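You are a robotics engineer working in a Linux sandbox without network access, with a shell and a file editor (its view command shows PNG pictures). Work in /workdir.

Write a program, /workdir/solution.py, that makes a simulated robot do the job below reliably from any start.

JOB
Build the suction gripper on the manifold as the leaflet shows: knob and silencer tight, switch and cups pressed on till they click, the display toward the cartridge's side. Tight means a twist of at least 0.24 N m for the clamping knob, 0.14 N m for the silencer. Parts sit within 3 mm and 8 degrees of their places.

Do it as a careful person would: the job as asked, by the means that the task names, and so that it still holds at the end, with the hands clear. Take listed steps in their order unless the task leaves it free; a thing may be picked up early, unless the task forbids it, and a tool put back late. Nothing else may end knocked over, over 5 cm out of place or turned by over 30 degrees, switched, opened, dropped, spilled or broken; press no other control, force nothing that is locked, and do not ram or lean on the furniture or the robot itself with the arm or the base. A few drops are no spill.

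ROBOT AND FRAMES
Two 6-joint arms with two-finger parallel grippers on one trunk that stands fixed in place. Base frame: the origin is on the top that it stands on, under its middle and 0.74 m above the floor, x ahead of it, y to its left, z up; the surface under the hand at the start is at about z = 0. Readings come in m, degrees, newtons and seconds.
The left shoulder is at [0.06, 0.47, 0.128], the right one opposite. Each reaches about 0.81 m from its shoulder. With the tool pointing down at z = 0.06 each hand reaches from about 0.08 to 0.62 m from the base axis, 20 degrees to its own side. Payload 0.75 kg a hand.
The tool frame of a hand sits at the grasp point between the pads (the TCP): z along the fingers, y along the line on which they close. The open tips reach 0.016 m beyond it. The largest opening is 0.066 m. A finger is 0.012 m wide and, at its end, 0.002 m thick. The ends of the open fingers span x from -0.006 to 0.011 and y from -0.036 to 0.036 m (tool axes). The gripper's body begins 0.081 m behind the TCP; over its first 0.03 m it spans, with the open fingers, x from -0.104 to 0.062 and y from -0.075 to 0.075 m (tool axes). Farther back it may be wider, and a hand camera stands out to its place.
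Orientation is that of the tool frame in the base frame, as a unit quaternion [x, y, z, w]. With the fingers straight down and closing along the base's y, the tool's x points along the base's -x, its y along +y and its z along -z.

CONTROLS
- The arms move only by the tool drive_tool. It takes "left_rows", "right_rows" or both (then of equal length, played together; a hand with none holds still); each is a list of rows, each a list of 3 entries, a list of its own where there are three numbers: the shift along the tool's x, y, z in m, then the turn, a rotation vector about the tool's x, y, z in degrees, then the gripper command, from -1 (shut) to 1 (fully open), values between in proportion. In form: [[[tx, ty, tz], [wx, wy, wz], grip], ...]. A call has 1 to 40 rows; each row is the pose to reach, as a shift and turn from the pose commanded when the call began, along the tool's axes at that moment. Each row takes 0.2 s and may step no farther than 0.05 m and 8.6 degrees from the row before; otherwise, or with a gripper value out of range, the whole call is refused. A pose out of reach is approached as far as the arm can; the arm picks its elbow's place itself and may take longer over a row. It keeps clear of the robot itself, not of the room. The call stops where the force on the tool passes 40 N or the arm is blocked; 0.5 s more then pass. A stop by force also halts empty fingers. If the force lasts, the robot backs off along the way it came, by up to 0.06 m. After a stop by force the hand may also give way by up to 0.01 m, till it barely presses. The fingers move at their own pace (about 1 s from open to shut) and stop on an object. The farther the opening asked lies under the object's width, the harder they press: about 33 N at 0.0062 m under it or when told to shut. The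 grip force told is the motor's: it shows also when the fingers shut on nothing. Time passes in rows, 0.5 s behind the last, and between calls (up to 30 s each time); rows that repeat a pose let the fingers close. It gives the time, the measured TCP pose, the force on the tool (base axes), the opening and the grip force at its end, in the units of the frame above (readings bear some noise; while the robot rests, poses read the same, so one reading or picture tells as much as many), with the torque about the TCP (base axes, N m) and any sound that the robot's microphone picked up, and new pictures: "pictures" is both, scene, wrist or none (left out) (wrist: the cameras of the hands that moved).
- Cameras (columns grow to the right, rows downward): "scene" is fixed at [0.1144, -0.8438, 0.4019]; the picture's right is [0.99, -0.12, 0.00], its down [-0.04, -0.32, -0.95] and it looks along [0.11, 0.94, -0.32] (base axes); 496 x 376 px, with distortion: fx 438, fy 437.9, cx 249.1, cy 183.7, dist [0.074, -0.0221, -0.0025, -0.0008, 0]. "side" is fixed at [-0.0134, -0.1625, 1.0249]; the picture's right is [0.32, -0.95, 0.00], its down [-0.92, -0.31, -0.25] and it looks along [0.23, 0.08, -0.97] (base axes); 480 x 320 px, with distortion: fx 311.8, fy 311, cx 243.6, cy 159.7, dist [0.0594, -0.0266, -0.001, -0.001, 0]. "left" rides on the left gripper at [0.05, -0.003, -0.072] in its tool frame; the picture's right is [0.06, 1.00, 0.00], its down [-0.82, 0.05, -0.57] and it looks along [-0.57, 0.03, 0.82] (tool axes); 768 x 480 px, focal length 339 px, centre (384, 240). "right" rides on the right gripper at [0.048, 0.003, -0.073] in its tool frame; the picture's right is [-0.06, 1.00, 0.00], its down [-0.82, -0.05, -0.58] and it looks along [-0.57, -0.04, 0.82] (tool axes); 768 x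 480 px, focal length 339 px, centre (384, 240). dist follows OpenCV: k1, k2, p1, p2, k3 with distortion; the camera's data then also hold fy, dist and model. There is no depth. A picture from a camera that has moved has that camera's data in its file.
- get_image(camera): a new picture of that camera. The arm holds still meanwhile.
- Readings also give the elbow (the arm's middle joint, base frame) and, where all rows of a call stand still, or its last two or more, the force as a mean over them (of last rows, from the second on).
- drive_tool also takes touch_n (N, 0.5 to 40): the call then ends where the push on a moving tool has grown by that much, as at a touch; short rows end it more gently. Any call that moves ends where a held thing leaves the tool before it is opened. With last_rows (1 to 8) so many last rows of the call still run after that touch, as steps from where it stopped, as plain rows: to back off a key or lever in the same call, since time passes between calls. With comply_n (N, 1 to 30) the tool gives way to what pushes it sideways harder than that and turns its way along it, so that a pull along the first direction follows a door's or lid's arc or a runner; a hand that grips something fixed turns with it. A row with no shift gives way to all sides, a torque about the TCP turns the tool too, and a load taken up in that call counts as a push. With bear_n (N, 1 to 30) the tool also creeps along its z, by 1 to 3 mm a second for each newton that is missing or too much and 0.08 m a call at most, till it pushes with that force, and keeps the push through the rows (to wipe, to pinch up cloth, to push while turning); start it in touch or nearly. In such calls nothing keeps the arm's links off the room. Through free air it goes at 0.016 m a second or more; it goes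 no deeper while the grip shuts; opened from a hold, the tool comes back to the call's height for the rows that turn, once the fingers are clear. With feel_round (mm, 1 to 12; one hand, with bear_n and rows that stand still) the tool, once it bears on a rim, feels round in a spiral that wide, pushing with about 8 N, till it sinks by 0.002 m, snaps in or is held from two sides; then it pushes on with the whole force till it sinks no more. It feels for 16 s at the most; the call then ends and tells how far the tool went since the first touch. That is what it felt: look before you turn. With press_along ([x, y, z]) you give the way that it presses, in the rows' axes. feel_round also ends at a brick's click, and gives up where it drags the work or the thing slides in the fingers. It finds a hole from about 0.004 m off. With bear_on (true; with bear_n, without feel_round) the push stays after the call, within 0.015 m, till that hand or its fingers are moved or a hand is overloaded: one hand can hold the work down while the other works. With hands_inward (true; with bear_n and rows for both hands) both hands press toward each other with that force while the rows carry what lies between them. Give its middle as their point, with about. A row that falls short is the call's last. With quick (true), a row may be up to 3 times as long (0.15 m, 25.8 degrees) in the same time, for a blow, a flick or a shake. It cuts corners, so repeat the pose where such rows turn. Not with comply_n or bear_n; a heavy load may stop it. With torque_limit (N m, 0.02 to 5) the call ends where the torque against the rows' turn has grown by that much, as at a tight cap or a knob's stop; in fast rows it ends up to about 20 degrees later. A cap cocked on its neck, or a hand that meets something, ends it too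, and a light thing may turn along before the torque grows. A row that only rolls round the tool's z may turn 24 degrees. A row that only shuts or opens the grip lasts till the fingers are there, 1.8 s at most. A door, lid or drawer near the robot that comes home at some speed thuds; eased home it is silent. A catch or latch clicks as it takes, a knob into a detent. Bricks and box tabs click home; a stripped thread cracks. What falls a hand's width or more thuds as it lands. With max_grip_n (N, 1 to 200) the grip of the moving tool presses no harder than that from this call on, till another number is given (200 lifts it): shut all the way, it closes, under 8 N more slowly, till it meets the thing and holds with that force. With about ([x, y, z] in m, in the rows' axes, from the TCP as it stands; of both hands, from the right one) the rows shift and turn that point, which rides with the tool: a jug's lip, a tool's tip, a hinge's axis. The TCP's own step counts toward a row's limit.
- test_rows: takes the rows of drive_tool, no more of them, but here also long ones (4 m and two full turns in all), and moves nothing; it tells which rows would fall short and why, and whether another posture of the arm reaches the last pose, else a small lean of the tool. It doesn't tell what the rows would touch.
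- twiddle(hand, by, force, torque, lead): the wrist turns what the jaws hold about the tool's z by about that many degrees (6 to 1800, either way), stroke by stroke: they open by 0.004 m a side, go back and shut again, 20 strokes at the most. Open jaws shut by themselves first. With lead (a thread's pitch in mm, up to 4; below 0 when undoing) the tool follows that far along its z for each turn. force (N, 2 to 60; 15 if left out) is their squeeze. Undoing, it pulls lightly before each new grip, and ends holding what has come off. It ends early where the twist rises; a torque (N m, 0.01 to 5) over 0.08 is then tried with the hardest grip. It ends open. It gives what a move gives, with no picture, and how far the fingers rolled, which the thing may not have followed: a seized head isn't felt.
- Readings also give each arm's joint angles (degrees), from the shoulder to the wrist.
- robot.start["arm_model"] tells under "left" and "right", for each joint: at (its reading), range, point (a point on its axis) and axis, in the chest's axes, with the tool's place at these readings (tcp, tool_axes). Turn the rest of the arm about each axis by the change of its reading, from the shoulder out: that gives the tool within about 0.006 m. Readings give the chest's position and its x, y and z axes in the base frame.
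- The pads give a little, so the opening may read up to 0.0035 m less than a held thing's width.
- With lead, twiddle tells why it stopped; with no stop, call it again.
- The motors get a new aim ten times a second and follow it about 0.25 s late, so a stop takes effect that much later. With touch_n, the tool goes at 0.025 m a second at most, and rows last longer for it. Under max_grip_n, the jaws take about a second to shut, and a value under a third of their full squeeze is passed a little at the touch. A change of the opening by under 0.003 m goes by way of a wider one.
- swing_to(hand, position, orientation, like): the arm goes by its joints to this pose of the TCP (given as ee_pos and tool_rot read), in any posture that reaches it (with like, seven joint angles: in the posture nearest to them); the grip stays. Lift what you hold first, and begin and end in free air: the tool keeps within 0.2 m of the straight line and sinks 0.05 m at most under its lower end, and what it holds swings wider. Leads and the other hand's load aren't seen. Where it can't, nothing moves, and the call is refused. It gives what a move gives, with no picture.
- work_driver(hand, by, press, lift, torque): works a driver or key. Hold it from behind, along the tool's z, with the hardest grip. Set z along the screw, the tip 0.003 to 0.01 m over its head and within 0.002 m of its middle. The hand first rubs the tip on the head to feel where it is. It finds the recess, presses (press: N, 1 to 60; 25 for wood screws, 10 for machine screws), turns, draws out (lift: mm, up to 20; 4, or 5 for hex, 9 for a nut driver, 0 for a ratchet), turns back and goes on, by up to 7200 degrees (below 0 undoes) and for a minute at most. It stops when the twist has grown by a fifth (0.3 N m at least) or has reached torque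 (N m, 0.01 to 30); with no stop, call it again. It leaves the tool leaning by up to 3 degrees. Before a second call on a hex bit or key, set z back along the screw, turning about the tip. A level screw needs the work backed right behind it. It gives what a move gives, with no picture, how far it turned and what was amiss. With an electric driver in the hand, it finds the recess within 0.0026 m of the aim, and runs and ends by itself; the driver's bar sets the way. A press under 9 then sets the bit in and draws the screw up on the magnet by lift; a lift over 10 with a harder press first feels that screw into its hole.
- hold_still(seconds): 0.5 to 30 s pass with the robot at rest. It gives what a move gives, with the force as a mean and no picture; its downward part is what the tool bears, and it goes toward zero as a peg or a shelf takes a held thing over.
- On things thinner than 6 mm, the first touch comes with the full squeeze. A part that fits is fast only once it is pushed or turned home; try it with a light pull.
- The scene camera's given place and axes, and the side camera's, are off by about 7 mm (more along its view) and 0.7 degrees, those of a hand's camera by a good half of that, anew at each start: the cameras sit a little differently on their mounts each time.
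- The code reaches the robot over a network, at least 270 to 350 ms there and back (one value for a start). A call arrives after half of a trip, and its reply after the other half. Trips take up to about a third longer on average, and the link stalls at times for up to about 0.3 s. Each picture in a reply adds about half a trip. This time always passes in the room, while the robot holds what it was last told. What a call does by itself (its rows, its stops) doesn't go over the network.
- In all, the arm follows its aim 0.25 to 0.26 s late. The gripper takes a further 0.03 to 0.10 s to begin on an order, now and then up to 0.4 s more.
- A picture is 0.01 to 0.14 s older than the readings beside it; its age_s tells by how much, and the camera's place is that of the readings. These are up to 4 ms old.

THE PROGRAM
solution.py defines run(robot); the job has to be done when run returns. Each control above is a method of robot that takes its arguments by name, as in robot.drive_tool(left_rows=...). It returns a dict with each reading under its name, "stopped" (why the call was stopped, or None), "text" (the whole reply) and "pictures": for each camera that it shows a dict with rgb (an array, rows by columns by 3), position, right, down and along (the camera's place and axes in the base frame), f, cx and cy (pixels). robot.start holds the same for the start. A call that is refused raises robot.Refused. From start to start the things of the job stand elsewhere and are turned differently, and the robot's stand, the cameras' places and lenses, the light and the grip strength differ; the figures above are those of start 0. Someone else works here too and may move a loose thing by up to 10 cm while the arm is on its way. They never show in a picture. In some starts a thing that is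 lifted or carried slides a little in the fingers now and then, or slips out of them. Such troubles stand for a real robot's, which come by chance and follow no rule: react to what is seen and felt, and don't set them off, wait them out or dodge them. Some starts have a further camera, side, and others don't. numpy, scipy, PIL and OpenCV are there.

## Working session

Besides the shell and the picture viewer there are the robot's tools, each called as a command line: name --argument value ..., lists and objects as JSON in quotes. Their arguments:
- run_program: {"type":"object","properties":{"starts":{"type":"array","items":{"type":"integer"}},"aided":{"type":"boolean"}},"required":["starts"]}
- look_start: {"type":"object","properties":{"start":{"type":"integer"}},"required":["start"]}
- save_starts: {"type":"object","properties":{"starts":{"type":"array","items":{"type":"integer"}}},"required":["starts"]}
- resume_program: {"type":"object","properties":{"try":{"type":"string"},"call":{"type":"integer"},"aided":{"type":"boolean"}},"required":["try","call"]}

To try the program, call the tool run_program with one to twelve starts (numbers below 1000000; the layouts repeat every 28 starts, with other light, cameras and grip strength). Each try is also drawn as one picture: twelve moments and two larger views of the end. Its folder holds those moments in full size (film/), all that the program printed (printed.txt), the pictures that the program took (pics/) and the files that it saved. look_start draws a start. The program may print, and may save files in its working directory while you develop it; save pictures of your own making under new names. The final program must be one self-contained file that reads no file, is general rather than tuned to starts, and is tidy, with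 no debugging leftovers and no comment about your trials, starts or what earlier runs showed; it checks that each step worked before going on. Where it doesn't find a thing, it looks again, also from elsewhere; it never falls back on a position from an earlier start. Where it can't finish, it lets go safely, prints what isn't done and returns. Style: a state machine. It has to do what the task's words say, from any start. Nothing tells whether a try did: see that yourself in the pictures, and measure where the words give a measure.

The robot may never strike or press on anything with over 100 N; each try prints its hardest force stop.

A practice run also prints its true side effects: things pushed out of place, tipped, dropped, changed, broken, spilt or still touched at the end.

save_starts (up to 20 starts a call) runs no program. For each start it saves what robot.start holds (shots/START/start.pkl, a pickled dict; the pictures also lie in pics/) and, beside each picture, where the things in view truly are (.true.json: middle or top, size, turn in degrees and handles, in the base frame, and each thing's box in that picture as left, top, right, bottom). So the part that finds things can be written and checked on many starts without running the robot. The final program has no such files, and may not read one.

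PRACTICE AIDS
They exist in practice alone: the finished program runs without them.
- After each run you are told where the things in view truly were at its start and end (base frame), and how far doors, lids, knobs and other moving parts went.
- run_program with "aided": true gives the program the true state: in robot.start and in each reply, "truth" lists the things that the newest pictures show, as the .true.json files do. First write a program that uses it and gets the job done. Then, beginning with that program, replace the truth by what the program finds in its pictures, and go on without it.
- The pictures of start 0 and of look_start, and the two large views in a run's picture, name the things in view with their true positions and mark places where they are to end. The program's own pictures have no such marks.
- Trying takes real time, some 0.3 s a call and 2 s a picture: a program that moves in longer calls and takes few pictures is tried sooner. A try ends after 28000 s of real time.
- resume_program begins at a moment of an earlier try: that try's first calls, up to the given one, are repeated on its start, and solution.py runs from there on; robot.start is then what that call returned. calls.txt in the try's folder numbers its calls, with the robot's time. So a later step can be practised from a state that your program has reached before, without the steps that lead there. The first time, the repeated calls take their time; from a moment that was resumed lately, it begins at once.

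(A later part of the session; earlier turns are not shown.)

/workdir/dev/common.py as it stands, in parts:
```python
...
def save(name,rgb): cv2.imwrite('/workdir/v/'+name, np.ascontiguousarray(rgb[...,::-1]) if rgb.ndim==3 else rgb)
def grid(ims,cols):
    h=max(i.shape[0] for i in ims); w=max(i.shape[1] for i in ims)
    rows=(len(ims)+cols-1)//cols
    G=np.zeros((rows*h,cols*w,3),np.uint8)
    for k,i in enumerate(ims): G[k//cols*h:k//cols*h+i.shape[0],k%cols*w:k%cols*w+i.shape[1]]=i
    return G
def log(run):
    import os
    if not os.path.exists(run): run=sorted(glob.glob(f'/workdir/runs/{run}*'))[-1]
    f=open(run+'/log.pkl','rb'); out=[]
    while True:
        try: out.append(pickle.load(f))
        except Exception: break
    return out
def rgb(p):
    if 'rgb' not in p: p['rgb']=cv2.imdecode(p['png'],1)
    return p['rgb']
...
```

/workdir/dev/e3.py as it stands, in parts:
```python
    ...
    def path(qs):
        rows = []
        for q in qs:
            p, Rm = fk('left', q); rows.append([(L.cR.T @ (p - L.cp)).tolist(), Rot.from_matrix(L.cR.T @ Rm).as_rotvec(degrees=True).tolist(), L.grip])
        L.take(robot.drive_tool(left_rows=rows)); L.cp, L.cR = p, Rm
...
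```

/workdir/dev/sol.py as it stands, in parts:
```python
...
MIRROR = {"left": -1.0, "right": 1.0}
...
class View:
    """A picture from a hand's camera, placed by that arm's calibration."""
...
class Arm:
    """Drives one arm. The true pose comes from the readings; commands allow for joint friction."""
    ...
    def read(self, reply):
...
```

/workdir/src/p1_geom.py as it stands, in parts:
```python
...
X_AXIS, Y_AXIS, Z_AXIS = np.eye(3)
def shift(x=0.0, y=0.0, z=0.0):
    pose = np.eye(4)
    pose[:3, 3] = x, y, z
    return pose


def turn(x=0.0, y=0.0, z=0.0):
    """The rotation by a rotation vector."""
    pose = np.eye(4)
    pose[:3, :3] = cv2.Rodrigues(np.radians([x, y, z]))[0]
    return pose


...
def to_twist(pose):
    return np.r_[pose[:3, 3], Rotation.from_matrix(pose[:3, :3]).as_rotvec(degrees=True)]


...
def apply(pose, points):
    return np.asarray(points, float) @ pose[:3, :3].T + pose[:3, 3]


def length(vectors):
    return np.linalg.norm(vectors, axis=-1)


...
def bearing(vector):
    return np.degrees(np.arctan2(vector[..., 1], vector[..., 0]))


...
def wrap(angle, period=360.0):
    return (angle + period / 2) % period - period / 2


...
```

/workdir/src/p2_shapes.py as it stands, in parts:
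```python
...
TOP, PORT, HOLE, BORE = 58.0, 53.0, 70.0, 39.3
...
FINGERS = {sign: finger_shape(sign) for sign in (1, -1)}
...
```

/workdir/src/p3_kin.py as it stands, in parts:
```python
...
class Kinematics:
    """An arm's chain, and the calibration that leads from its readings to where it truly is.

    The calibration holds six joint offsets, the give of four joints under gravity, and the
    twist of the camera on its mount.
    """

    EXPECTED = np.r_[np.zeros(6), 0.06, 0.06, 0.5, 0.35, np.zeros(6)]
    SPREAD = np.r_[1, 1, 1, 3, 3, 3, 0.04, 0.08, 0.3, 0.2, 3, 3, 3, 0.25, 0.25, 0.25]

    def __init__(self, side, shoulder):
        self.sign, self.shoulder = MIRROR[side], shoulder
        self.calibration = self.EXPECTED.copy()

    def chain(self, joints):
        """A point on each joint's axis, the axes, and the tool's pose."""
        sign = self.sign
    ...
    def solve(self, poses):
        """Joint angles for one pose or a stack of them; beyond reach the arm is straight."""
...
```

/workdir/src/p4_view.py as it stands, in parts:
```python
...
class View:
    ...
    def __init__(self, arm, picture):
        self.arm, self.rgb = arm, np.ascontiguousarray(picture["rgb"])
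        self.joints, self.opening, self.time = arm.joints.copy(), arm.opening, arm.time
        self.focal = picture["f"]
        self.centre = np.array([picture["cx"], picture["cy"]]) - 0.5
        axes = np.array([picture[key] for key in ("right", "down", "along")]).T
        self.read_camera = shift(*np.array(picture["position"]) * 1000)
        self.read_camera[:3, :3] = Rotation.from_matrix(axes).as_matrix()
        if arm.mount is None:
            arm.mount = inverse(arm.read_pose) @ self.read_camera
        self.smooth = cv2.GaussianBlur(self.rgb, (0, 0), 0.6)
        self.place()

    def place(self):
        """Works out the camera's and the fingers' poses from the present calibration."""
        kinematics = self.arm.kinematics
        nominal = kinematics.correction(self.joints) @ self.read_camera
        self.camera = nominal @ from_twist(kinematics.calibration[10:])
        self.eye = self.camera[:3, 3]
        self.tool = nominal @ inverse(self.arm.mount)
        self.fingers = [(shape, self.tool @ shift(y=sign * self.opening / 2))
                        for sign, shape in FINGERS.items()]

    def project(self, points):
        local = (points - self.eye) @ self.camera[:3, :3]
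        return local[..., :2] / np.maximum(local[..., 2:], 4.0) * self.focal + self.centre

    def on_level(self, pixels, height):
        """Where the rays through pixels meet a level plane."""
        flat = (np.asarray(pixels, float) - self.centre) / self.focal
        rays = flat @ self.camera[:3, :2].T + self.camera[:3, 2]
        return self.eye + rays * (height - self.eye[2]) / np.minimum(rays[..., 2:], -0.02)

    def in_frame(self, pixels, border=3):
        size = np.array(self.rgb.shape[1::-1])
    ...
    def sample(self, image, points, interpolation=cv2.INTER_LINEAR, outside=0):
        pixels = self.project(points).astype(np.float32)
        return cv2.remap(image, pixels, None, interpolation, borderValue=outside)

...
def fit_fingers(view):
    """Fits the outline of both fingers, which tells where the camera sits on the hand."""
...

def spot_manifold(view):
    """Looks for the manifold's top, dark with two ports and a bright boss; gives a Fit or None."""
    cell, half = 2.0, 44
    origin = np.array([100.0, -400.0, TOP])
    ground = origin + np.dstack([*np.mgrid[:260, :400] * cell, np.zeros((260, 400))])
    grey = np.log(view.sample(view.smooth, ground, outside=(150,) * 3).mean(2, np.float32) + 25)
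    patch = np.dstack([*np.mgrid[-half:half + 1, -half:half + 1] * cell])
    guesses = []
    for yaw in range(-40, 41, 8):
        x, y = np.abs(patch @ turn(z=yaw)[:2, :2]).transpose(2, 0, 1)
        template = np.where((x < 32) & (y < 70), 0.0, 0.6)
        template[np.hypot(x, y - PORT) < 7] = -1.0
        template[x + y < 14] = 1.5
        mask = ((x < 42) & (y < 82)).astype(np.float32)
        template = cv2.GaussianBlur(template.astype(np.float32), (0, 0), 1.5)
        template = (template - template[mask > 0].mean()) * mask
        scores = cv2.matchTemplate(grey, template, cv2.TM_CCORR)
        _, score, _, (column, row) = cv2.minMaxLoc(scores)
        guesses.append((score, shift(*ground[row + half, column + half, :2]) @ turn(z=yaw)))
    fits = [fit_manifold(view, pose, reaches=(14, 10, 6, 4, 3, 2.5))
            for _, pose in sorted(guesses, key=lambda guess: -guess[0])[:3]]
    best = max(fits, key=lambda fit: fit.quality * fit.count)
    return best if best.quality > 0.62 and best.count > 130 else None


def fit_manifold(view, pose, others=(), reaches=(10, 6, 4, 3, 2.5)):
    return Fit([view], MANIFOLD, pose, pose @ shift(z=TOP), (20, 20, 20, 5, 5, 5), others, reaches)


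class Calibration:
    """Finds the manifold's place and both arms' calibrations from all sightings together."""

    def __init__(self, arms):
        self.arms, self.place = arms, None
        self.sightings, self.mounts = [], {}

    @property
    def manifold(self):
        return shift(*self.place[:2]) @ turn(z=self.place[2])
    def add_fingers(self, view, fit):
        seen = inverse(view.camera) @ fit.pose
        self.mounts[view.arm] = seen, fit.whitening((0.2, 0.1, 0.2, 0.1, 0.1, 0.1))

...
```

```bash
cd /workdir && cat src/p5_arm.py dev/harness.py dev/e4.py dev/common.py dev/build.py
```

```text
# ---------------------------------------------------------------- arm motion


class Setback(Exception):
    """A step did not work out."""


class Arm:
    """Drives one arm. The true pose comes from the readings; commands allow for joint friction."""

    def __init__(self, robot, side):
        self.robot, self.side = robot, side
        shoulder = np.add(robot.start["arm_model"][side]["point"][1], robot.start["chest position"])
        self.kinematics = Kinematics(side, np.round(shoulder * 1000))
        self.mount = None
        self.read(robot.start)
        self.command, self.command_known = self.read_pose, False
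        self.gap = self.opening

    def read(self, reply):
        side = self.side
        self.reply, self.time = reply, reply["time"]
        self.read_pose = shift(*np.array(reply[side + "_ee_pos"]) * 1000)
        self.read_pose[:3, :3] = Rotation.from_quat(reply[side + "_tool_rot"]).as_matrix()
        self.opening = reply[side + "_opening"] * 1000
        self.force = np.array(reply[side + "_wrist_force"])
        joints = np.delete(reply[side + "_joint angles"], 2)
        points, axes, tool = self.kinematics.chain(joints)
        rows = np.radians(np.cross(axes, tool[:3, 3] - points))
        miss = self.read_pose[:3, 3] - tool[:3, 3]
        self.joints = joints + np.linalg.solve(rows @ rows.T + 10 * np.eye(6), rows @ miss)

    @property
    def pose(self):
        return self.kinematics.correction(self.joints) @ self.read_pose

    def trail(self, joints):
        """Where a joint rests, from its command: the middle and half the width of that band."""
        load = self.kinematics.gravity(joints)[1]
        return (np.array([0, 0.165 * load, 0.18, 0, 0.15, 0]),
                np.array([0.15, 0.2 + 0.09 * abs(load), 0.35, 0.15, 0.22, 0.22]))

    def commands_for(self, poses):
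        """The poses to command so that the tool truly passes through the given ones."""
        last, commands = self.joints, []
        middle, half = self.trail(last)
        pull = np.clip((self.kinematics.solve(self.command) + middle - last) / half, -1, 1)
        for pose in poses:
            joints = self.kinematics.readings_for(pose)
            middle, half = self.trail(joints)
            pull = np.clip(pull + (joints - last) / 0.08, -1, 1)
            commands.append(self.kinematics.forward(joints - middle + pull * half))
            last = joints
        return commands

    def drive(self, commands, **options):
        """Sends commanded poses as one call."""
        rows, back = [], inverse(self.command)
        for command in commands:
            twist = to_twist(back @ command)
            rows.append([(twist[:3] / 1000).tolist(), twist[3:].tolist(),
                         float(np.clip(2 * self.gap / OPEN - 1, -1, 1))])
        reply = self.robot.drive_tool(**{self.side + "_rows": rows}, **options)
        self.read(reply)
        self.command = commands[-1]
        note('drive', side=self.side, command=self.command, known=self.command_known, pose=self.pose, joints=self.joints)  #dbg
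        self.fell_short = "out of reach" in reply["text"]
        if reply["stopped"] or self.fell_short or {"bear_n", "comply_n"} & set(options):
            self.guess_command()
        return reply

    def guess_command(self):
        """After the robot has changed its aim by itself, takes it to be where the tool is."""
        self.command = self.kinematics.forward(self.joints - self.trail(self.joints)[0])
        self.command_known = False

    def set_command(self):
        """In free air, gives the arm an absolute aim, from which later rows count."""
        command = self.commands_for([self.kinematics.within_reach(self.pose)])[0]
        self.read(self.robot.swing_to(
            hand=self.side, position=(command[:3, 3] / 1000).tolist(),
            orientation=Rotation.from_matrix(command[:3, :3]).as_quat().tolist(),
            like=np.insert(self.joints, 2, 0).tolist()))
        self.command, self.command_known = command, True

    def follow(self, poses, pace=40.0, **options):
        """Moves the tool through true poses, by at most pace mm a row, easing in and out."""
        keys = [self.command] + self.commands_for(poses)
        steps = [to_twist(inverse(a) @ b) for a, b in zip(keys, keys[1:])]
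        spans = [max(length(step[:3]) / pace, length(step[3:]) / 8, 1e-6) for step in steps]
        marks = np.r_[0, np.cumsum(spans)]
        count = int(np.ceil(marks[-1]))
        speeds = np.r_[0.5, np.ones(count - 1), 0.5] if count > 1 else np.ones(1)
        rows = []
        for mark in np.cumsum(speeds) / speeds.sum() * marks[-1]:
            index = min(np.searchsorted(marks, mark) - 1, len(steps) - 1)
            share = (mark - marks[index]) / spans[index]
            rows.append(keys[index] @ from_twist(steps[index] * share))
        picture = {"pictures": options.pop("pictures")} if "pictures" in options else {}
        while rows:
            back = inverse(self.command)
            turns = [length(to_twist(back @ row)[3:]) for row in rows[:40]]
            count = next((index for index, angle in enumerate(turns) if angle > 170), len(turns))
            batch, rows = rows[:count], rows[count:]
            reply = self.drive(batch, **options, **({} if rows else picture))
            if reply["stopped"] and "touch_n" in options:
                break
            if reply["stopped"] or self.fell_short:
                raise Setback(f"the {self.side} arm was held up on its way")
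        return reply

    def rest(self, **options):
        return self.drive([self.command], **options)

    def look(self):
        return View(self, self.rest(pictures="wrist")["pictures"][self.side])
import pickle as _pk, time as _time, traceback as _tb
np.set_printoptions(precision=2, suppress=True, linewidth=220)
_S = {'log': None, 'notes': None, 'txt': None, 't': 0, 't0': _time.time()}
class _Log:
    def __init__(s, robot):
        s._r = robot; s.start = robot.start; s.Refused = robot.Refused; s._f = open('log.pkl', 'wb'); s._n = -1; s.truth = robot.start.get('truth')
        s._put('start', {}, robot.start)
    def _put(s, name, kw, r):
        q = dict(r); s._n += 1; _S['t'] = r.get('time', _S['t']); s.truth = r.get('truth') or s.truth
        q['pictures'] = {c: {**{k: v for k, v in p.items() if k != 'rgb'}, 'png': cv2.imencode('.png', p['rgb'])[1]} for c, p in (r.get('pictures') or {}).items()}
        _pk.dump((s._n, name, kw, q), s._f); s._f.flush()
        ex = [l for l in r['text'].split('\n') if not re.match(r'(time|left_|right_|chest|left joints|right joints|taken|every row)', l)]
        if ex: say('   >>', name, ' | '.join(ex)[:330])
    def __getattr__(s, name):
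        fn = getattr(s._r, name)
        def call(**kw):
            try: r = fn(**kw)
            except s.Refused as e: say('REFUSED', name, e); raise
            s._put(name, kw, r); return r
        return call
def say(*a):
    if _S['txt']: print('[%d %.0fs]' % (_S['log']._n if _S['log'] else 0, _S['t']), *[round(float(x), 2) if isinstance(x, (float, np.floating)) else x for x in a], file=_S['txt'], flush=True)
def note(kind, **kw):
    if _S['notes']: _pk.dump((_S['log']._n, kind, kw), _S['notes']); _S['notes'].flush()
def true_things(word): return [t for t in (_S['log'].truth or []) if word in t['name'] and 'holder' not in t['name']] if _S['log'] else []
def _wrap(fn):
    def run(robot):
        _S['txt'] = open('dbg.txt', 'w'); _S['notes'] = open('notes.pkl', 'wb'); _S['log'] = _Log(robot); _S['t0'] = _time.time()
        try: fn(_S['log'])
        except Exception: say(_tb.format_exc()); print(_tb.format_exc()[-400:])
        say('real', _time.time() - _S['t0'], 'cpu', _time.process_time())
    return run
def viewpoint(arm, target, distance, yaw, pitch, ahead=22):
    pose = tool_pose((0, 0, 0), yaw, pitch)
    ray = pose[:3, :3] @ [-np.sin(np.radians(ahead)), 0, np.cos(np.radians(ahead))]
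    return shift(*(target - ray * distance - apply(pose, (48, 0, -73)))) @ pose
def go(arm, pose, pace=45):
    arm.follow(arm.kinematics.sweep(arm.pose, pose, 1), pace)
def run(robot):
    arms = [Arm(robot, s) for s in MIRROR]; cal = Calibration(arms); views = []
    def polar(arm, r, az, z): 
        k = arm.kinematics; return k.within_reach(tool_pose(np.r_[(k.shoulder + heading(k.sign * az) * r)[:2], z], k.sign * az))
    for arm in arms: arm.set_command()
    go(arms[1], polar(arms[1], 300, 5, 230))
    for arm in arms:
        mine = []; k = arm.kinematics
        for r, az in ((460, 50), (460, 20), (330, 10), (190, 30), (190, 85), (330, 95), (450, 75), (330, 52)):
            go(arm, polar(arm, r, az, 230)); mine.append(arm.look()); note('view', tag='survey')
        fits = [(fit_fingers(v), v) for v in mine]; say([round(f.quality, 2) for f, v in fits])
        f, v = max(fits, key=lambda x: x[0].quality); cal.add_fingers(v, f); cal.solve()
        for v in mine:
            v.place(); f = spot_manifold(v); say('spot', f and (round(f.quality, 2), f.count, to_twist(f.pose)))
            if f: cal.add_manifold(v, f)
        cal.solve(); say(cal.place, k.calibration)
        for dist, yaw, pitch in ((230, 0, 30), (200, -60, 10), (190, -120, 0), (210, -45, 35), (190, 0, 0), (210, 45, 35), (190, 60, 5), (190, 120, 0)):
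            top = apply(cal.manifold, (0, 0, TOP)); az = bearing(top - k.shoulder)
            pose = viewpoint(arm, top, dist, az + yaw, pitch); pose[2, 3] = max(pose[2, 3], 140)
            for lean in range(0, 60, 2):
                p = turned_about(pose, top, -lean * heading(az + 90))
                if k.margin(p) > 1: break
            else: say('skip'); continue
            if p[2, 3] < 125 or p[2, 2] > -0.7: say('skip low'); continue
            go(arm, p); v = arm.look(); note('view', tag='calib'); f = fit_manifold(v, cal.manifold, reaches=(14, 10, 6, 4, 3, 2.5)); say('calib', lean, f.quality, f.count, f.twist)
            if f.quality < 0.62: f = spot_manifold(v); say('respot', f and (f.quality, f.count))
            if f: cal.add_manifold(v, f); cal.solve()
        say(cal.place, k.calibration)
        go(arm, polar(arm, 400, 50, 200))
        if CLOSE:
          for name in (['switch', 'silencer', 'cartridge', 'cross'] if arm.side == 'left' else ['knob', 'plunger', 'cup']):
            t = min(true_things(name), key=lambda t: abs(length((np.array(t['centre']) * 1000 - k.shoulder)[:2]) - 420)); c = np.array(t['centre']) * 1000; az = bearing(c - k.shoulder)
            for dist, yaw, pitch, ahead in ((240, 0, 5, 25), (175, 0, 0, 28), (190, 30, 25, 25), (205, -30, 42, 20), (240, 0, 5, 25)):
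                p = viewpoint(arm, c, dist, az + yaw, pitch, ahead); p[2, 3] = max(p[2, 3], 100)
                if k.margin(p) > 1:
                    go(arm, p)
                    if dist < 240: arm.look(); note('view', tag=name)
        go(arm, polar(arm, 300, 5, 230))
    note('cal', place=cal.place, cal=[a.kinematics.calibration for a in arms], mount=[a.mount for a in arms])
    say([round(length(m), 1) for m, r in cal.equations()])
CLOSE = True
import pickle, json, glob, numpy as np, cv2
def start(i): return pickle.load(open(f'/workdir/shots/{i}/start.pkl','rb'))
def truth(i):
    out=[]
    for f in sorted(glob.glob(f'/workdir/shots/{i}/pics/*.true.json')):
        for t in json.load(open(f))['things']:
            if not any(o['name']==t['name'] and o.get('centre')==t.get('centre') for o in out): out.append(t)
    return out
def save(name,rgb): cv2.imwrite('/workdir/v/'+name, np.ascontiguousarray(rgb[...,::-1]) if rgb.ndim==3 else rgb)
def grid(ims,cols):
    h=max(i.shape[0] for i in ims); w=max(i.shape[1] for i in ims)
    rows=(len(ims)+cols-1)//cols
    G=np.zeros((rows*h,cols*w,3),np.uint8)
    for k,i in enumerate(ims): G[k//cols*h:k//cols*h+i.shape[0],k%cols*w:k%cols*w+i.shape[1]]=i
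    return G
def log(run):
    import os
    if not os.path.exists(run): run=sorted(glob.glob(f'/workdir/runs/{run}*'))[-1]
    f=open(run+'/log.pkl','rb'); out=[]
    while True:
        try: out.append(pickle.load(f))
        except Exception: break
    return out
def rgb(p):
    if 'rgb' not in p: p['rgb']=cv2.imdecode(p['png'],1)
    return p['rgb']
import re
def extra(text):
    return [l for l in text.split('\n') if not re.match(r'(time|left_|right_|chest|left joints|right joints)',l)]
def project(p,X):
    X=np.asarray(X,float); Rm=np.array([p['right'],p['down'],p['along']]); c=(X-p['position'])@Rm.T
    x,y=c[...,0]/c[...,2],c[...,1]/c[...,2]
    if 'dist' in p:
        k1,k2,p1,p2,k3=p['dist']; r2=np.minimum(x*x+y*y,1.5); g=1+k1*r2+k2*r2*r2
        x,y=x*g+2*p1*x*y+p2*(r2+2*x*x), y*g+p1*(r2+2*y*y)+2*p2*x*y
    return np.stack([x*p['f']+p['cx'],y*p.get('fy',p['f'])+p['cy']],-1)
def ortho(p,z=0,x0=0.7,x1=-0.1,y0=0.6,y1=-0.55,res=0.002):
    X,Y=np.meshgrid(np.arange(x0,x1,-res),np.arange(y0,y1,-res),indexing='ij')
    uv=project(p,np.stack([X,Y,X*0+z],-1)).astype(np.float32)
    return cv2.remap(rgb(p),uv[...,0],uv[...,1],cv2.INTER_LINEAR)
def pic(L,n): return list(L[n][3]['pictures'].values())[0]
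def crop(im,x0,y0,w,h,z,ticks=20,gamma=1.0):
    c=cv2.resize(np.ascontiguousarray(im[y0:y0+h,x0:x0+w]),None,fx=z,fy=z,interpolation=cv2.INTER_CUBIC)
    if gamma!=1: c=(255*(c/255.)**gamma).astype(np.uint8)
    if ticks:
        for x in range(-(-x0//ticks)*ticks,x0+w,ticks):
            X=int((x-x0+.5)*z); cv2.line(c,(X,0),(X,6),(0,255,255)); cv2.putText(c,str(x),(X-12,17),0,0.38,(0,255,255))
        for y in range(-(-y0//ticks)*ticks,y0+h,ticks):
            Y=int((y-y0+.5)*z); cv2.line(c,(0,Y),(6,Y),(0,255,255)); cv2.putText(c,str(y),(7,Y+4),0,0.38,(0,255,255))
    return c
def plot(series,w=400,h=260,title='',xr=None,yr=None,lines=False):
    im=np.full((h,w,3),255,np.uint8); X=np.concatenate([np.ravel(s[0]) for s in series]); Y=np.concatenate([np.ravel(s[1]) for s in series])
    xr=xr or (X.min(),X.max()+1e-9); yr=yr or (Y.min(),Y.max()+1e-9)
    f=lambda x,y:(int(40+(x-xr[0])/(xr[1]-xr[0])*(w-50)),int(h-22-(y-yr[0])/(yr[1]-yr[0])*(h-42)))
    for k in range(5):
        x=xr[0]+(xr[1]-xr[0])*k/4; y=yr[0]+(yr[1]-yr[0])*k/4
        cv2.line(im,f(x,yr[0]),f(x,yr[1]),(225,225,225)); cv2.line(im,f(xr[0],y),f(xr[1],y),(225,225,225))
        cv2.putText(im,f'{x:.3g}',(f(x,y)[0]-14,h-6),0,0.35,(0,0,0)); cv2.putText(im,f'{y:.3g}',(0,f(x,y)[1]+3),0,0.35,(0,0,0))
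    if yr[0]<0<yr[1]: cv2.line(im,f(xr[0],0),f(xr[1],0),(120,120,120))
    for s,c in zip(series,[(220,0,0),(0,140,0),(0,0,230),(230,140,0),(160,0,200),(0,170,190),(0,0,0)]*9):
        P=[f(x,y) for x,y in zip(np.ravel(s[0]),np.ravel(s[1]))]
        for i,p in enumerate(P):
            cv2.circle(im,p,2,c,-1)
            if lines and i: cv2.line(im,P[i-1],p,c)
    cv2.putText(im,title,(45,13),0,0.45,(0,0,0)); return im
import sys,glob,re
def source(final=False,extra=None):
    parts=[open(f).read().strip('\n') for f in sorted(glob.glob('/workdir/src/p*.py'))]
    s='\n\n\n'.join(parts)+'\n'
    if final: return ''.join(l for l in s.splitlines(True) if not l.rstrip().endswith('#dbg'))
    s+='\n\n'+open('/workdir/dev/harness.py').read()
    if extra: s+='\n\n'+open(extra).read()
    return s+'\n\nif "run" in globals(): run = _wrap(run)\n'
if __name__=='__main__':
    a=sys.argv[1] if len(sys.argv)>1 else None
    s=source(a=='final',None if a=='final' else a); compile(s,'solution.py','exec'); open('/workdir/solution.py','w').write(s); open('/workdir/dev/sol.py','w').write(source()); print(len(s.splitlines()),'lines')
```

```bash
cd /workdir/dev && ls ../runs && cat ../runs/007_start5*/dbg.txt | head -40 && cat > rp.py <<'EOF'
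"""offline replay helpers"""
from common import *
import sol as S
from sol import *
class FakeRobot:
    def __init__(s,st): s.start=st
def views_of(run):
    L=log(run); st=L[0][3]; arms={s:Arm(FakeRobot(st),s) for s in MIRROR}; V=[]
    for n,name,kw,r in L[1:]:
        if 'left_ee_pos' in r:
            for a in arms.values(): a.read(r)
        for c,p in r['pictures'].items():
            if c in arms:
                rgb(p); v=View(arms[c],p); v.n=n; V.append(v)
    return L,arms,V
def notes(run):
    import os
    if not os.path.exists(run): run=sorted(glob.glob(f'/workdir/runs/{run}*'))[-1]
    f=open(run+'/notes.pkl','rb'); out=[]
    while True:
        try: out.append(pickle.load(f))
        except Exception: break
    return out
EOF
python3 -c "
from rp import *
L,arms,V=views_of('007_start5')
save('a.png',grid([cv2.resize(v.rgb,None,fx=.66,fy=.66,interpolation=cv2.INTER_AREA) for v in V],3))
"
```

```text
003_start1
004_start0
005_start11
005_start23
005_start7
006_start7
006_start8
007_start10
007_start19
007_start5
[19 32s] [1.0, 1.0, 0.94, 1.0, 0.98, 0.99, 0.94, 0.99]
[19 32s] spot None
[19 32s] spot None
[19 32s] spot None
[19 32s] spot None
[19 32s] spot None
[19 32s] spot None
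[19 32s] spot None
[19 32s] spot None
[19 32s] None [ 0.    0.    0.    0.    0.    0.    0.06  0.06  0.5   0.35 -1.76 -1.76  8.21 -0.14  0.12  0.38]
[19 32s] Traceback (most recent call last):
  File "solution.py", line 770, in run
    try: fn(_S['log'])
         ~~^^^^^^^^^^^
  File "solution.py", line 799, in run
    top = apply(cal.manifold, (0, 0, TOP)); az = bearing(top - k.shoulder)
                ^^^^^^^^^^^^
  File "solution.py", line 564, in manifold
    return shift(*self.place[:2]) @ turn(z=self.place[2])
                  ~~~~~~~~~~^^^^
TypeError: 'NoneType' object is not subscriptable

[19 32s] real 28.73 cpu 1.64
```

View /workdir/v/a.png

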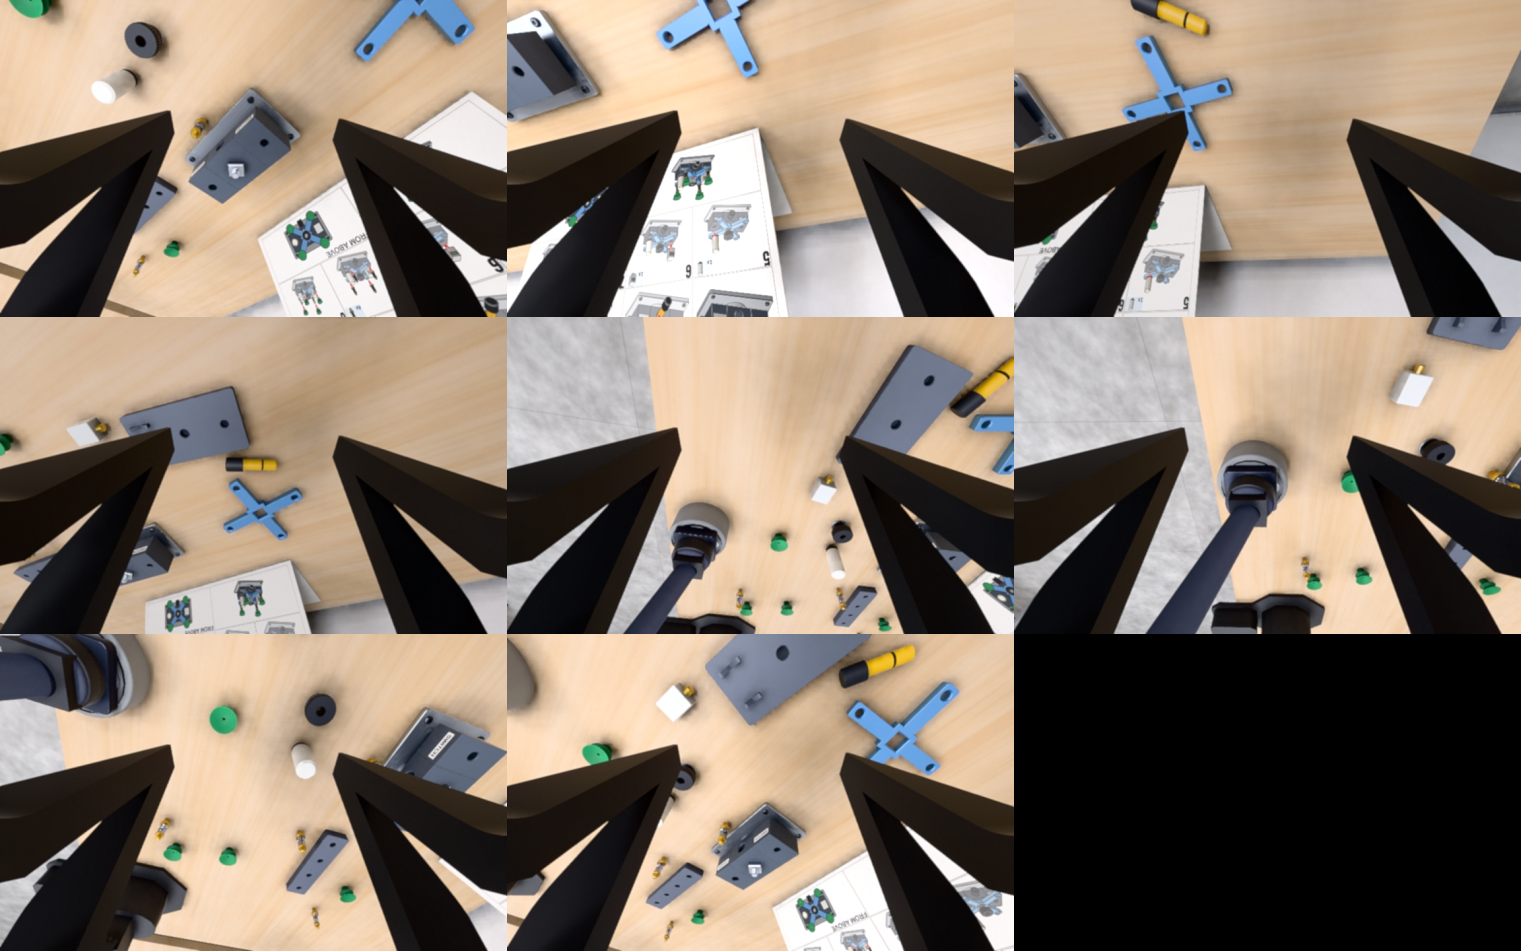

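```bash
cd /workdir/dev && cat > t1.py <<'EOF'
from rp import *
ims=[]
for run in ('007_start5','007_start10','007_start19'):
  L,arms,V=views_of(run)
  print(run,'mount',to_twist(arms['left'].mount), [ (t['name'],t['centre']) for t in L[0][3]['truth'] if 'plunger holder' in t['name']])
  for v in V[:3]:
    f=fit_fingers(v); print(f.quality,f.count,f.twist)
  orig=S.fit_manifold
  def fm(view,pose,**k):
    f=orig(view,pose,**k); print('  guess',to_twist(pose),'->',round(f.quality,2),f.count,to_twist(f.pose)); return f
  S.fit_manifold=fm
  for v in (V[0],V[7]):
    S.spot_manifold(v)
    ground = np.array([100.0, -400.0, TOP]) + np.dstack([*np.mgrid[:260, :400] * 2., np.zeros((260, 400))])
    ims.append(v.sample(v.smooth,ground,outside=(150,)*3))
  S.fit_manifold=orig
save('a.png',grid(ims,2))
EOF
python3 t1.py
```

```text
007_start5 mount [ 48.09  -1.99 -73.5  -28.05 -26.38  83.72] [('plunger holder', [0.39, -0.24, 0.008])]
1.0 94 [ 3.55  1.39 -7.68  0.46  0.19 -0.25]
1.0 94 [ 3.56  1.34 -7.7   0.39  0.18 -0.3 ]
0.9361702127659575 94 [ 3.56  1.36 -7.7   0.41  0.19 -0.28]
  guess [ 254. -312.    0.    0.    0.   -8.] -> 0.0 0 [ 254. -312.    0.    0.    0.   -8.]
  guess [ 248. -312.    0.    0.    0.    8.] -> 0.0 0 [ 248. -312.    0.    0.    0.    8.]
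  guess [328. -72.   0.   0.   0.  16.] -> 0.19 26 [322.21 -71.34   0.52  -0.22   0.29  16.24]
  guess [234.  26.   0.   0.   0.   8.] -> 0.25 31 [231.2   23.12   1.96   0.69  -0.36   1.78]
  guess [240.  28.   0.   0.   0.   0.] -> 0.43 36 [236.39  26.12   2.01   1.24  -0.18  -4.93]
  guess [218.  34.   0.   0.   0. -32.] -> 0.28 54 [219.57  28.38   1.98  -2.02   1.85 -25.23]
007_start10 mount [ 47.69  -1.92 -73.35 -28.01 -26.5   83.5 ] [('plunger holder', [0.24, -0.29, 0.008])]
0.973895366797895 94 [ 6.99 -1.31 -4.55  0.25  0.08 -0.11]
0.9815082425033165 94 [ 6.97 -1.29 -4.48  0.24  0.11 -0.13]
1.0 94 [ 6.99 -1.31 -4.55  0.28  0.1  -0.12]
  guess [ 232. -206.    0.    0.    0.  -16.] -> 0.0 0 [ 232. -206.    0.    0.    0.  -16.]
  guess [ 228. -212.    0.    0.    0.    8.] -> 0.0 0 [ 228. -212.    0.    0.    0.    8.]
  guess [ 232. -216.    0.    0.    0.   -8.] -> 0.0 0 [ 232. -216.    0.    0.    0.   -8.]
  guess [212.  32.   0.   0.   0.   8.] -> 0.13 59 [210.82  31.85  -9.29   0.61  -0.91   9.48]
  guess [194.  40.   0.   0.   0. -32.] -> 0.66 118 [212.09  28.94  -6.26   0.17 -16.24 -37.83]
  guess [194.  38.   0.   0.   0. -40.] -> 0.67 118 [207.7   25.44  -1.47  -4.41 -14.8  -38.56]
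007_start19 mount [ 48.51  -3.4  -73.29 -28.06 -26.53  83.66] [('plunger holder', [0.355, -0.197, 0.008])]
0.9485258480346087 94 [ 1.78 -0.73  4.6  -0.06 -0.02  0.43]
1.0 94 [ 1.81 -0.82  4.56 -0.07 -0.08  0.38]
1.0 94 [ 1.8  -0.78  4.58 -0.08 -0.07  0.39]
  guess [ 342. -190.    0.    0.    0.   -8.] -> 0.0 0 [ 342. -190.    0.    0.    0.   -8.]
  guess [ 224. -210.    0.    0.    0.    8.] -> 0.0 5 [ 224. -210.    0.    0.    0.    8.]
  guess [ 224. -210.    0.    0.    0.    0.] -> 0.0 6 [ 224. -210.    0.    0.    0.    0.]
  guess [238. -98.   0.   0.   0.  -8.] -> 0.0 0 [238. -98.   0.   0.   0.  -8.]
  guess [226.  32.   0.   0.   0.  16.] -> 0.24 62 [224.89  38.6   -8.41   6.06   3.2   24.23]
  guess [234. -96.   0.   0.   0. -16.] -> 0.0 0 [234. -96.   0.   0.   0. -16.]
```

View /workdir/v/a.png

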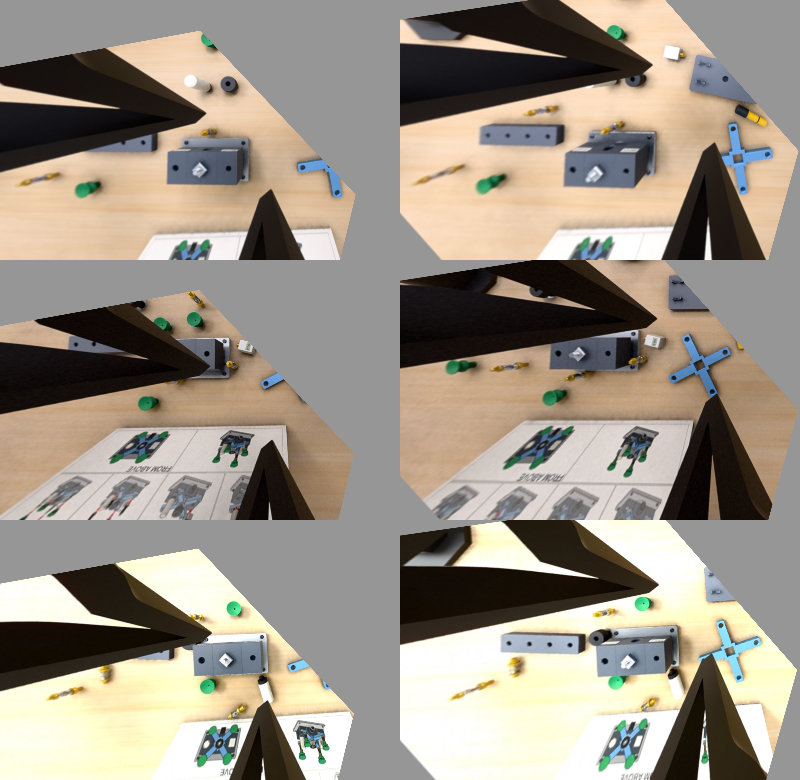

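```bash
cd /workdir && python3 - <<'EOF'
import re
p='src/p4_view.py'; s=open(p).read()
a=s.index('def spot_manifold'); b=s.index('def fit_manifold')
s=s[:a]+'''def spot_manifold(view):
    """Looks for the manifold's top, dark with two ports and a bright boss; gives a Fit or None."""
    cell, half = 2.0, 44
    origin = np.array([60.0, -400.0, TOP])
    ground = origin + np.dstack([*np.mgrid[:290, :400] * cell, np.zeros((290, 400))])
    grey = np.log(view.sample(view.smooth, ground).mean(2, np.float32) + 25)
    valid = view.sample(view.clear.astype(np.float32), ground, cv2.INTER_NEAREST)
    patch = np.dstack([*np.mgrid[-half:half + 1, -half:half + 1] * cell])
    guesses = []
    for yaw in range(-40, 41, 8):
        x, y = np.abs(patch @ turn(z=yaw)[:2, :2]).transpose(2, 0, 1)
        template = np.where((x < 32) & (y < 70), 0.0, 0.5)
        template[np.hypot(x, y - PORT) < 7] = -1.5
        template[x + y < 14] = 1.5
        template = cv2.GaussianBlur(template.astype(np.float32), (0, 0), 2)
        scores = correlation(grey, valid, template, ((x < 38) & (y < 76)).astype(np.float32))
        _, score, _, (column, row) = cv2.minMaxLoc(scores)
        guesses.append((score, shift(*ground[row + half, column + half, :2]) @ turn(z=yaw)))
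    fits = [fit_manifold(view, pose, reaches=(14, 10, 6, 4, 3, 2.5))
            for _, pose in sorted(guesses, key=lambda guess: -guess[0])[:3]]
    best = max(fits, key=lambda fit: fit.quality * fit.count)
    return best if best.quality > 0.62 and best.count > 130 else None


def correlation(image, valid, template, mask):
    """Normalised correlation over the cells that are valid in the image and in the template."""
    def total(a, b):
        return cv2.matchTemplate(a * valid, b * mask, cv2.TM_CCORR)

    count = total(1, 1) + 1
    image_sum, template_sum = total(image, 1), total(1, template)
    image_spread = total(image ** 2, 1) - image_sum ** 2 / count + 0.01 * mask.sum()
    template_spread = np.sum(mask * (template - template[mask > 0].mean()) ** 2)
    return ((total(image, template) - image_sum * template_sum / count)
            / np.sqrt(image_spread * template_spread))


'''+s[b:]
s=s.replace('''        self.place()

    def place(self):
        """Works out the camera's and the fingers' poses from the present calibration."""''','''        self.place()

    def place(self):
        """Works out the camera's and the fingers' poses from the present calibration."""''')
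s=s.replace('''                        for sign, shape in FINGERS.items()]

    def project''','''                        for sign, shape in FINGERS.items()]
        self.clear = self.outline(self.fingers, 5) == 0

    def outline(self, things, border=0):
        """A mask of the pixels that some shapes at their poses cover."""
        mask = np.zeros(self.rgb.shape[:2], np.uint8)
        for shape, pose in things:
            for piece in shape.pieces:
                hull = cv2.convexHull(self.project(apply(pose, piece.corners)).round().astype(np.int32))
                cv2.fillConvexPoly(mask, hull, 1)
        return cv2.dilate(mask, np.ones((2 * border + 1,) * 2, np.uint8))

    def project''')
open(p,'w').write(s)
p='src/p3_kin.py'; s=open(p).read()
s=s.replace("0.3, 0.2, 3, 3, 3, 0.25, 0.25, 0.25]","0.3, 0.2, 5, 4, 6, 0.35, 0.35, 0.35]")
open(p,'w').write(s)
EOF
cd dev && python3 build.py && cat > t1.py <<'EOF'
from rp import *
import time
ims=[]
for run in ('007_start5','007_start10','007_start19'):
  L,arms,V=views_of(run); cal=Calibration(list(arms.values()))
  cal.add_fingers(V[1],fit_fingers(V[1])); cal.solve()
  orig=S.fit_manifold
  for i,v in enumerate(V):
    v.place(); R=[]
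    def fm(view,pose,**k):
      f=orig(view,pose,**k); R.append((round(f.quality,2),f.count,to_twist(f.pose).round().astype(int).tolist())); return f
    S.fit_manifold=fm
    t=time.time(); f=S.spot_manifold(v); print(i,bool(f),round(time.time()-t,2),R)
    if i==0: im=v.rgb.copy(); im[~v.clear]//=2; im[~v.clear,0]+=100; ims.append(im[::2,::2])
  S.fit_manifold=orig
save('a.png',grid(ims,3))
EOF
python3 t1.py
```

```text
798 lines
0 True 0.19 [(0.8, 265, [438, 2, -5, 1, -2, 0]), (0.79, 265, [438, 2, -5, 1, -2, 0]), (0.22, 161, [324, 20, -6, -2, -19, 51])]
1 False 0.17 [(0.26, 137, [415, 90, -15, 11, 7, -35]), (0.5, 141, [439, 89, 1, 9, 7, 1]), (0.51, 138, [440, 94, 5, 10, 5, 1])]
2 False 0.17 [(0.17, 128, [438, 202, 8, 7, -2, -31]), (0.19, 173, [434, 191, -5, 9, -2, -17]), (0.19, 122, [439, 186, -4, 5, 0, -37])]
3 False 0.21 [(0.17, 165, [174, 127, -16, -1, 11, -26]), (0.28, 143, [399, 101, 3, 9, -14, 3]), (0.13, 170, [176, 140, -7, 1, 3, -17])]
4 False 0.17 [(0.45, 257, [360, -173, -7, -3, 6, -4]), (0.14, 156, [287, 234, 7, -1, -3, -7]), (0.13, 160, [273, 233, 10, -5, -6, -26])]
5 False 0.17 [(0.12, 207, [238, 107, 2, -3, -10, -11]), (0.09, 157, [241, 111, 30, 0, -5, -42]), (0.13, 112, [194, 8, 15, 1, -6, -20])]
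6 False 0.21 [(0.11, 168, [266, 93, -16, 3, -6, 0]), (0.09, 166, [254, 90, -21, 2, -3, 10]), (0.1, 169, [233, 82, -27, 1, 3, 30])]
7 True 0.19 [(0.89, 264, [438, 2, -1, 1, -2, -1]), (0.22, 257, [430, -254, 0, -1, 18, -8]), (0.3, 241, [367, -131, -4, 4, -6, 11])]
0 False 0.17 [(0.32, 133, [269, 67, -15, -7, 8, 39]), (0.34, 133, [270, 71, -22, -4, 4, 33]), (0.17, 123, [379, -137, -2, 5, 0, -7])]
1 False 0.16 [(0.24, 155, [477, 136, -15, 2, -1, -1]), (0.2, 198, [480, 149, 12, 3, 2, -8]), (0.16, 136, [479, 164, 12, 5, 1, 11])]
2 False 0.14 [(0.29, 79, [341, 206, 3, -1, -9, -4]), (0.2, 107, [334, 181, -24, -5, 4, 4]), (0.35, 77, [336, 193, -4, -7, -7, -10])]
3 False 0.15 [(0.31, 176, [268, 276, 1, 4, -5, 41]), (0.42, 206, [448, 24, -28, -8, 3, -41]), (0.23, 264, [477, 141, 7, -10, -4, -43])]
4 False 0.17 [(0.27, 260, [158, -75, 18, 5, 7, -38]), (0.25, 265, [188, -145, -14, -7, -8, -28]), (0.49, 241, [292, -10, -7, -2, -22, 0])]
5 False 0.16 [(0.21, 209, [177, -230, -18, -5, 6, 41]), (0.2, 177, [152, -93, 25, 7, 4, -42]), (0.15, 195, [164, -115, 13, 3, 0, -28])]
6 False 0.16 [(0.15, 264, [186, -124, 3, 3, -4, -37]), (0.26, 209, [293, -323, -21, -2, -6, 47]), (0.15, 265, [191, -141, -8, 1, -8, -28])]
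7 False 0.15 [(0.31, 168, [267, 4, -14, 0, 11, -22]), (0.24, 163, [267, 14, 0, 2, 7, -25]), (0.27, 164, [278, -3, -14, -3, -4, -29])]
0 True 0.16 [(0.69, 262, [380, 54, 2, 3, -1, 4]), (0.71, 260, [380, 54, 2, 3, -2, 4]), (0.21, 202, [508, 180, -2, 2, 1, -23])]
1 False 0.14 [(0.73, 95, [411, 101, 5, 4, 0, 3]), (0.71, 88, [410, 131, 36, 9, 1, 2]), (0.51, 102, [401, 112, 6, 9, 10, -5])]
2 False 0.14 [(0.21, 134, [417, 203, 0, 1, 7, -43]), (0.17, 139, [418, 184, -3, 0, 1, -29]), (0.18, 155, [405, 217, 12, 3, 10, -23])]
3 False 0.14 [(0.35, 134, [386, 124, 9, 4, -11, 18]), (0.42, 124, [365, 142, 3, 15, -3, 11]), (0.38, 134, [385, 129, 12, 5, -13, 19])]
4 False 0.16 [(0.25, 194, [252, -21, 19, -4, 12, -46]), (0.22, 265, [224, -145, -9, 3, 4, -9]), (0.26, 261, [206, -111, 12, 8, 7, -25])]
5 False 0.15 [(0.28, 98, [215, -182, -12, 16, -2, 46]), (0.36, 98, [226, -180, -9, 15, -13, 45]), (0.14, 247, [171, -218, -3, -1, 7, -3])]
6 False 0.16 [(0.21, 241, [282, -116, -5, -4, 4, -35]), (0.17, 264, [212, -165, 6, 9, 16, -16]), (0.12, 209, [248, -239, -14, 6, -2, 46])]
7 False 0.15 [(0.22, 185, [280, 59, 19, -1, 18, 37]), (0.43, 264, [368, -189, -63, -5, 15, -5]), (0.36, 166, [407, 176, -6, 9, -2, -33])]
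```

View /workdir/v/a.png

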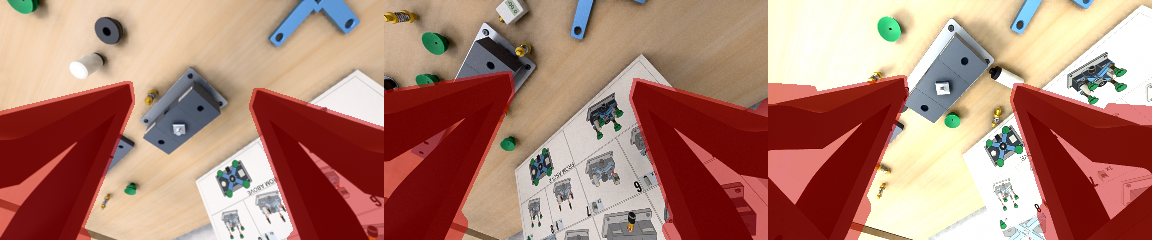

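```bash
cd /workdir && python3 - <<'EOF'
import re
p='src/p4_view.py'; s=open(p).read()
a=s.index('def spot_manifold'); b=s.index('def fit_manifold')
s=s[:a]+'''def spot_manifold(view):
    """Looks for two black ports with the bright boss between them; gives a Fit or None."""
    cell = 2.0
    ground = (60, -400, TOP) + np.dstack([*np.mgrid[:290, :400] * cell, np.zeros((290, 400))])
    grey = np.log(view.sample(view.smooth, ground).mean(2, np.float32) + 25)
    clear = view.sample(view.clear.astype(np.uint8), ground, cv2.INTER_NEAREST)
    grey = cv2.GaussianBlur(grey, (0, 0), 1.2)
    holes = cv2.morphologyEx(grey, cv2.MORPH_BLACKHAT, disc(5)) * clear
    bosses = cv2.dilate(cv2.blur(cv2.morphologyEx(grey, cv2.MORPH_TOPHAT, disc(9)), (5, 5)), disc(3))
    guesses = []
    for a, b in itertools.combinations(peaks(cv2.blur(holes, (3, 3)), 0.12, 5)[:80], 2):
        span, middle = (b - a) * cell, (a + b) // 2
        if abs(length(span) / (2 * PORT) - 1) < 0.25:
            score = min(holes[tuple(a)], holes[tuple(b)], bosses[tuple(middle)])
            top = view.eye + (ground[tuple(middle)] - view.eye) * 2 * PORT / length(span)
            guesses.append((score, shift(*top - Z_AXIS * TOP) @ turn(z=wrap(bearing(span) - 90, 180))))
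    fits = [fit_manifold(view, pose, reaches=(8, 8, 6, 4, 3, 2.5))
            for _, pose in sorted(guesses, key=lambda guess: -guess[0])[:4]]
    fits = [fit for fit in fits if fit.quality > 0.62 and fit.count > 130 and fit.pose[2, 2] > 0.97]
    return max(fits, key=lambda fit: fit.quality, default=None)


def disc(radius):
    return cv2.getStructuringElement(cv2.MORPH_ELLIPSE, (2 * radius + 1,) * 2)


def peaks(scores, least, spacing):
    """The cells of the local maxima, the highest first."""
    cells = np.argwhere((scores >= cv2.dilate(scores, disc(spacing))) & (scores > least))
    return cells[np.argsort(-scores[tuple(cells.T)])]


'''+s[b:]
open(p,'w').write(s)
EOF
cd dev && python3 build.py && sed -i 's/print(i,bool(f),round(time.time()-t,2),R)/print(i,bool(f),round(time.time()-t,2),[r[0] for r in R],max(R,default=0))/' t1.py && python3 t1.py
```

```text
793 lines
0 True 0.12 [0.79, 0.22, 0.13, 0.17] (0.79, 265, [438, 2, -5, 1, -2, 0])
1 False 0.09 [0.22, 0.18, 0.13, 0.21] (0.22, 219, [644, 155, -45, -1, -2, 33])
2 False 0.09 [0.12, 0.19, 0.18, 0.12] (0.19, 170, [404, 352, 40, 6, -6, 77])
3 False 0.12 [0.23, 0.28, 0.43, 0.37] (0.43, 208, [685, -88, -52, 5, -8, 67])
4 False 0.11 [0.2, 0.3, 0.3, 0.2] (0.3, 264, [398, -250, -40, 0, -1, 18])
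5 False 0.1 [0.15, 0.28, 0.25, 0.21] (0.28, 205, [107, -387, -37, -1, -7, 67])
6 False 0.11 [0.23, 0.26, 0.21, 0.26] (0.26, 265, [419, -256, -73, -2, -9, 13])
7 True 0.13 [0.89, 0.28, 0.36, 0.22] (0.89, 264, [438, 2, -1, 1, -2, -1])
0 False 0.13 [0.22, 0.18, 0.24, 0.4] (0.4, 208, [494, -148, -20, 9, -5, 30])
1 False 0.08 [0.17, 0.16, 0.14, 0.14] (0.17, 201, [498, 175, 13, 1, 4, -36])
2 False 0.1 [0.29, 0.27, 0.17, 0.19] (0.29, 262, [685, 324, -62, 3, 9, 0])
3 False 0.12 [0.18, 0.18, 0.2, 0.17] (0.2, 192, [225, 288, -2, 1, -2, 79])
4 True 0.11 [0.18, 0.37, 0.96, 0.31] (0.96, 242, [300, -53, 11, 0, -4, 1])
5 False 0.09 [0.19, 0.32, 0.33, 0.22] (0.33, 232, [289, -387, -94, -4, 3, 16])
6 False 0.11 [0.29, 0.22, 0.3, 0.24] (0.3, 230, [269, -12, 47, 6, 2, -4])
7 True 0.12 [0.88, 0.34, 0.31, 0.27] (0.88, 188, [296, -43, -10, 2, -3, 0])
0 True 0.11 [0.31, 0.31, 0.23, 0.93] (0.93, 266, [380, 49, -4, 0, 1, 3])
1 False 0.09 [0.22, 0.22, 0.22, 0.21] (0.22, 225, [490, 203, 41, -2, 2, -58])
2 False 0.09 [0.28, 0.17, 0.27, 0.38] (0.38, 150, [639, 210, -67, 1, -6, 56])
3 False 0.12 [0.26, 0.22, 0.33, 0.41] (0.41, 264, [420, 281, -70, 14, 10, -65])
4 False 0.1 [0.25, 0.28, 0.25, 0.43] (0.43, 238, [404, -216, -82, -1, 0, -3])
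5 False 0.08 [0.2, 0.36, 0.25, 0.26] (0.36, 204, [115, -315, -22, 4, -11, 77])
6 False 0.1 [0.23, 0.24, 0.46, 0.34] (0.46, 245, [374, -187, -81, -1, 7, -3])
7 False 0.12 [0.3, 0.2, 0.31, 0.29] (0.31, 229, [349, 140, 49, -6, 6, -46])
```

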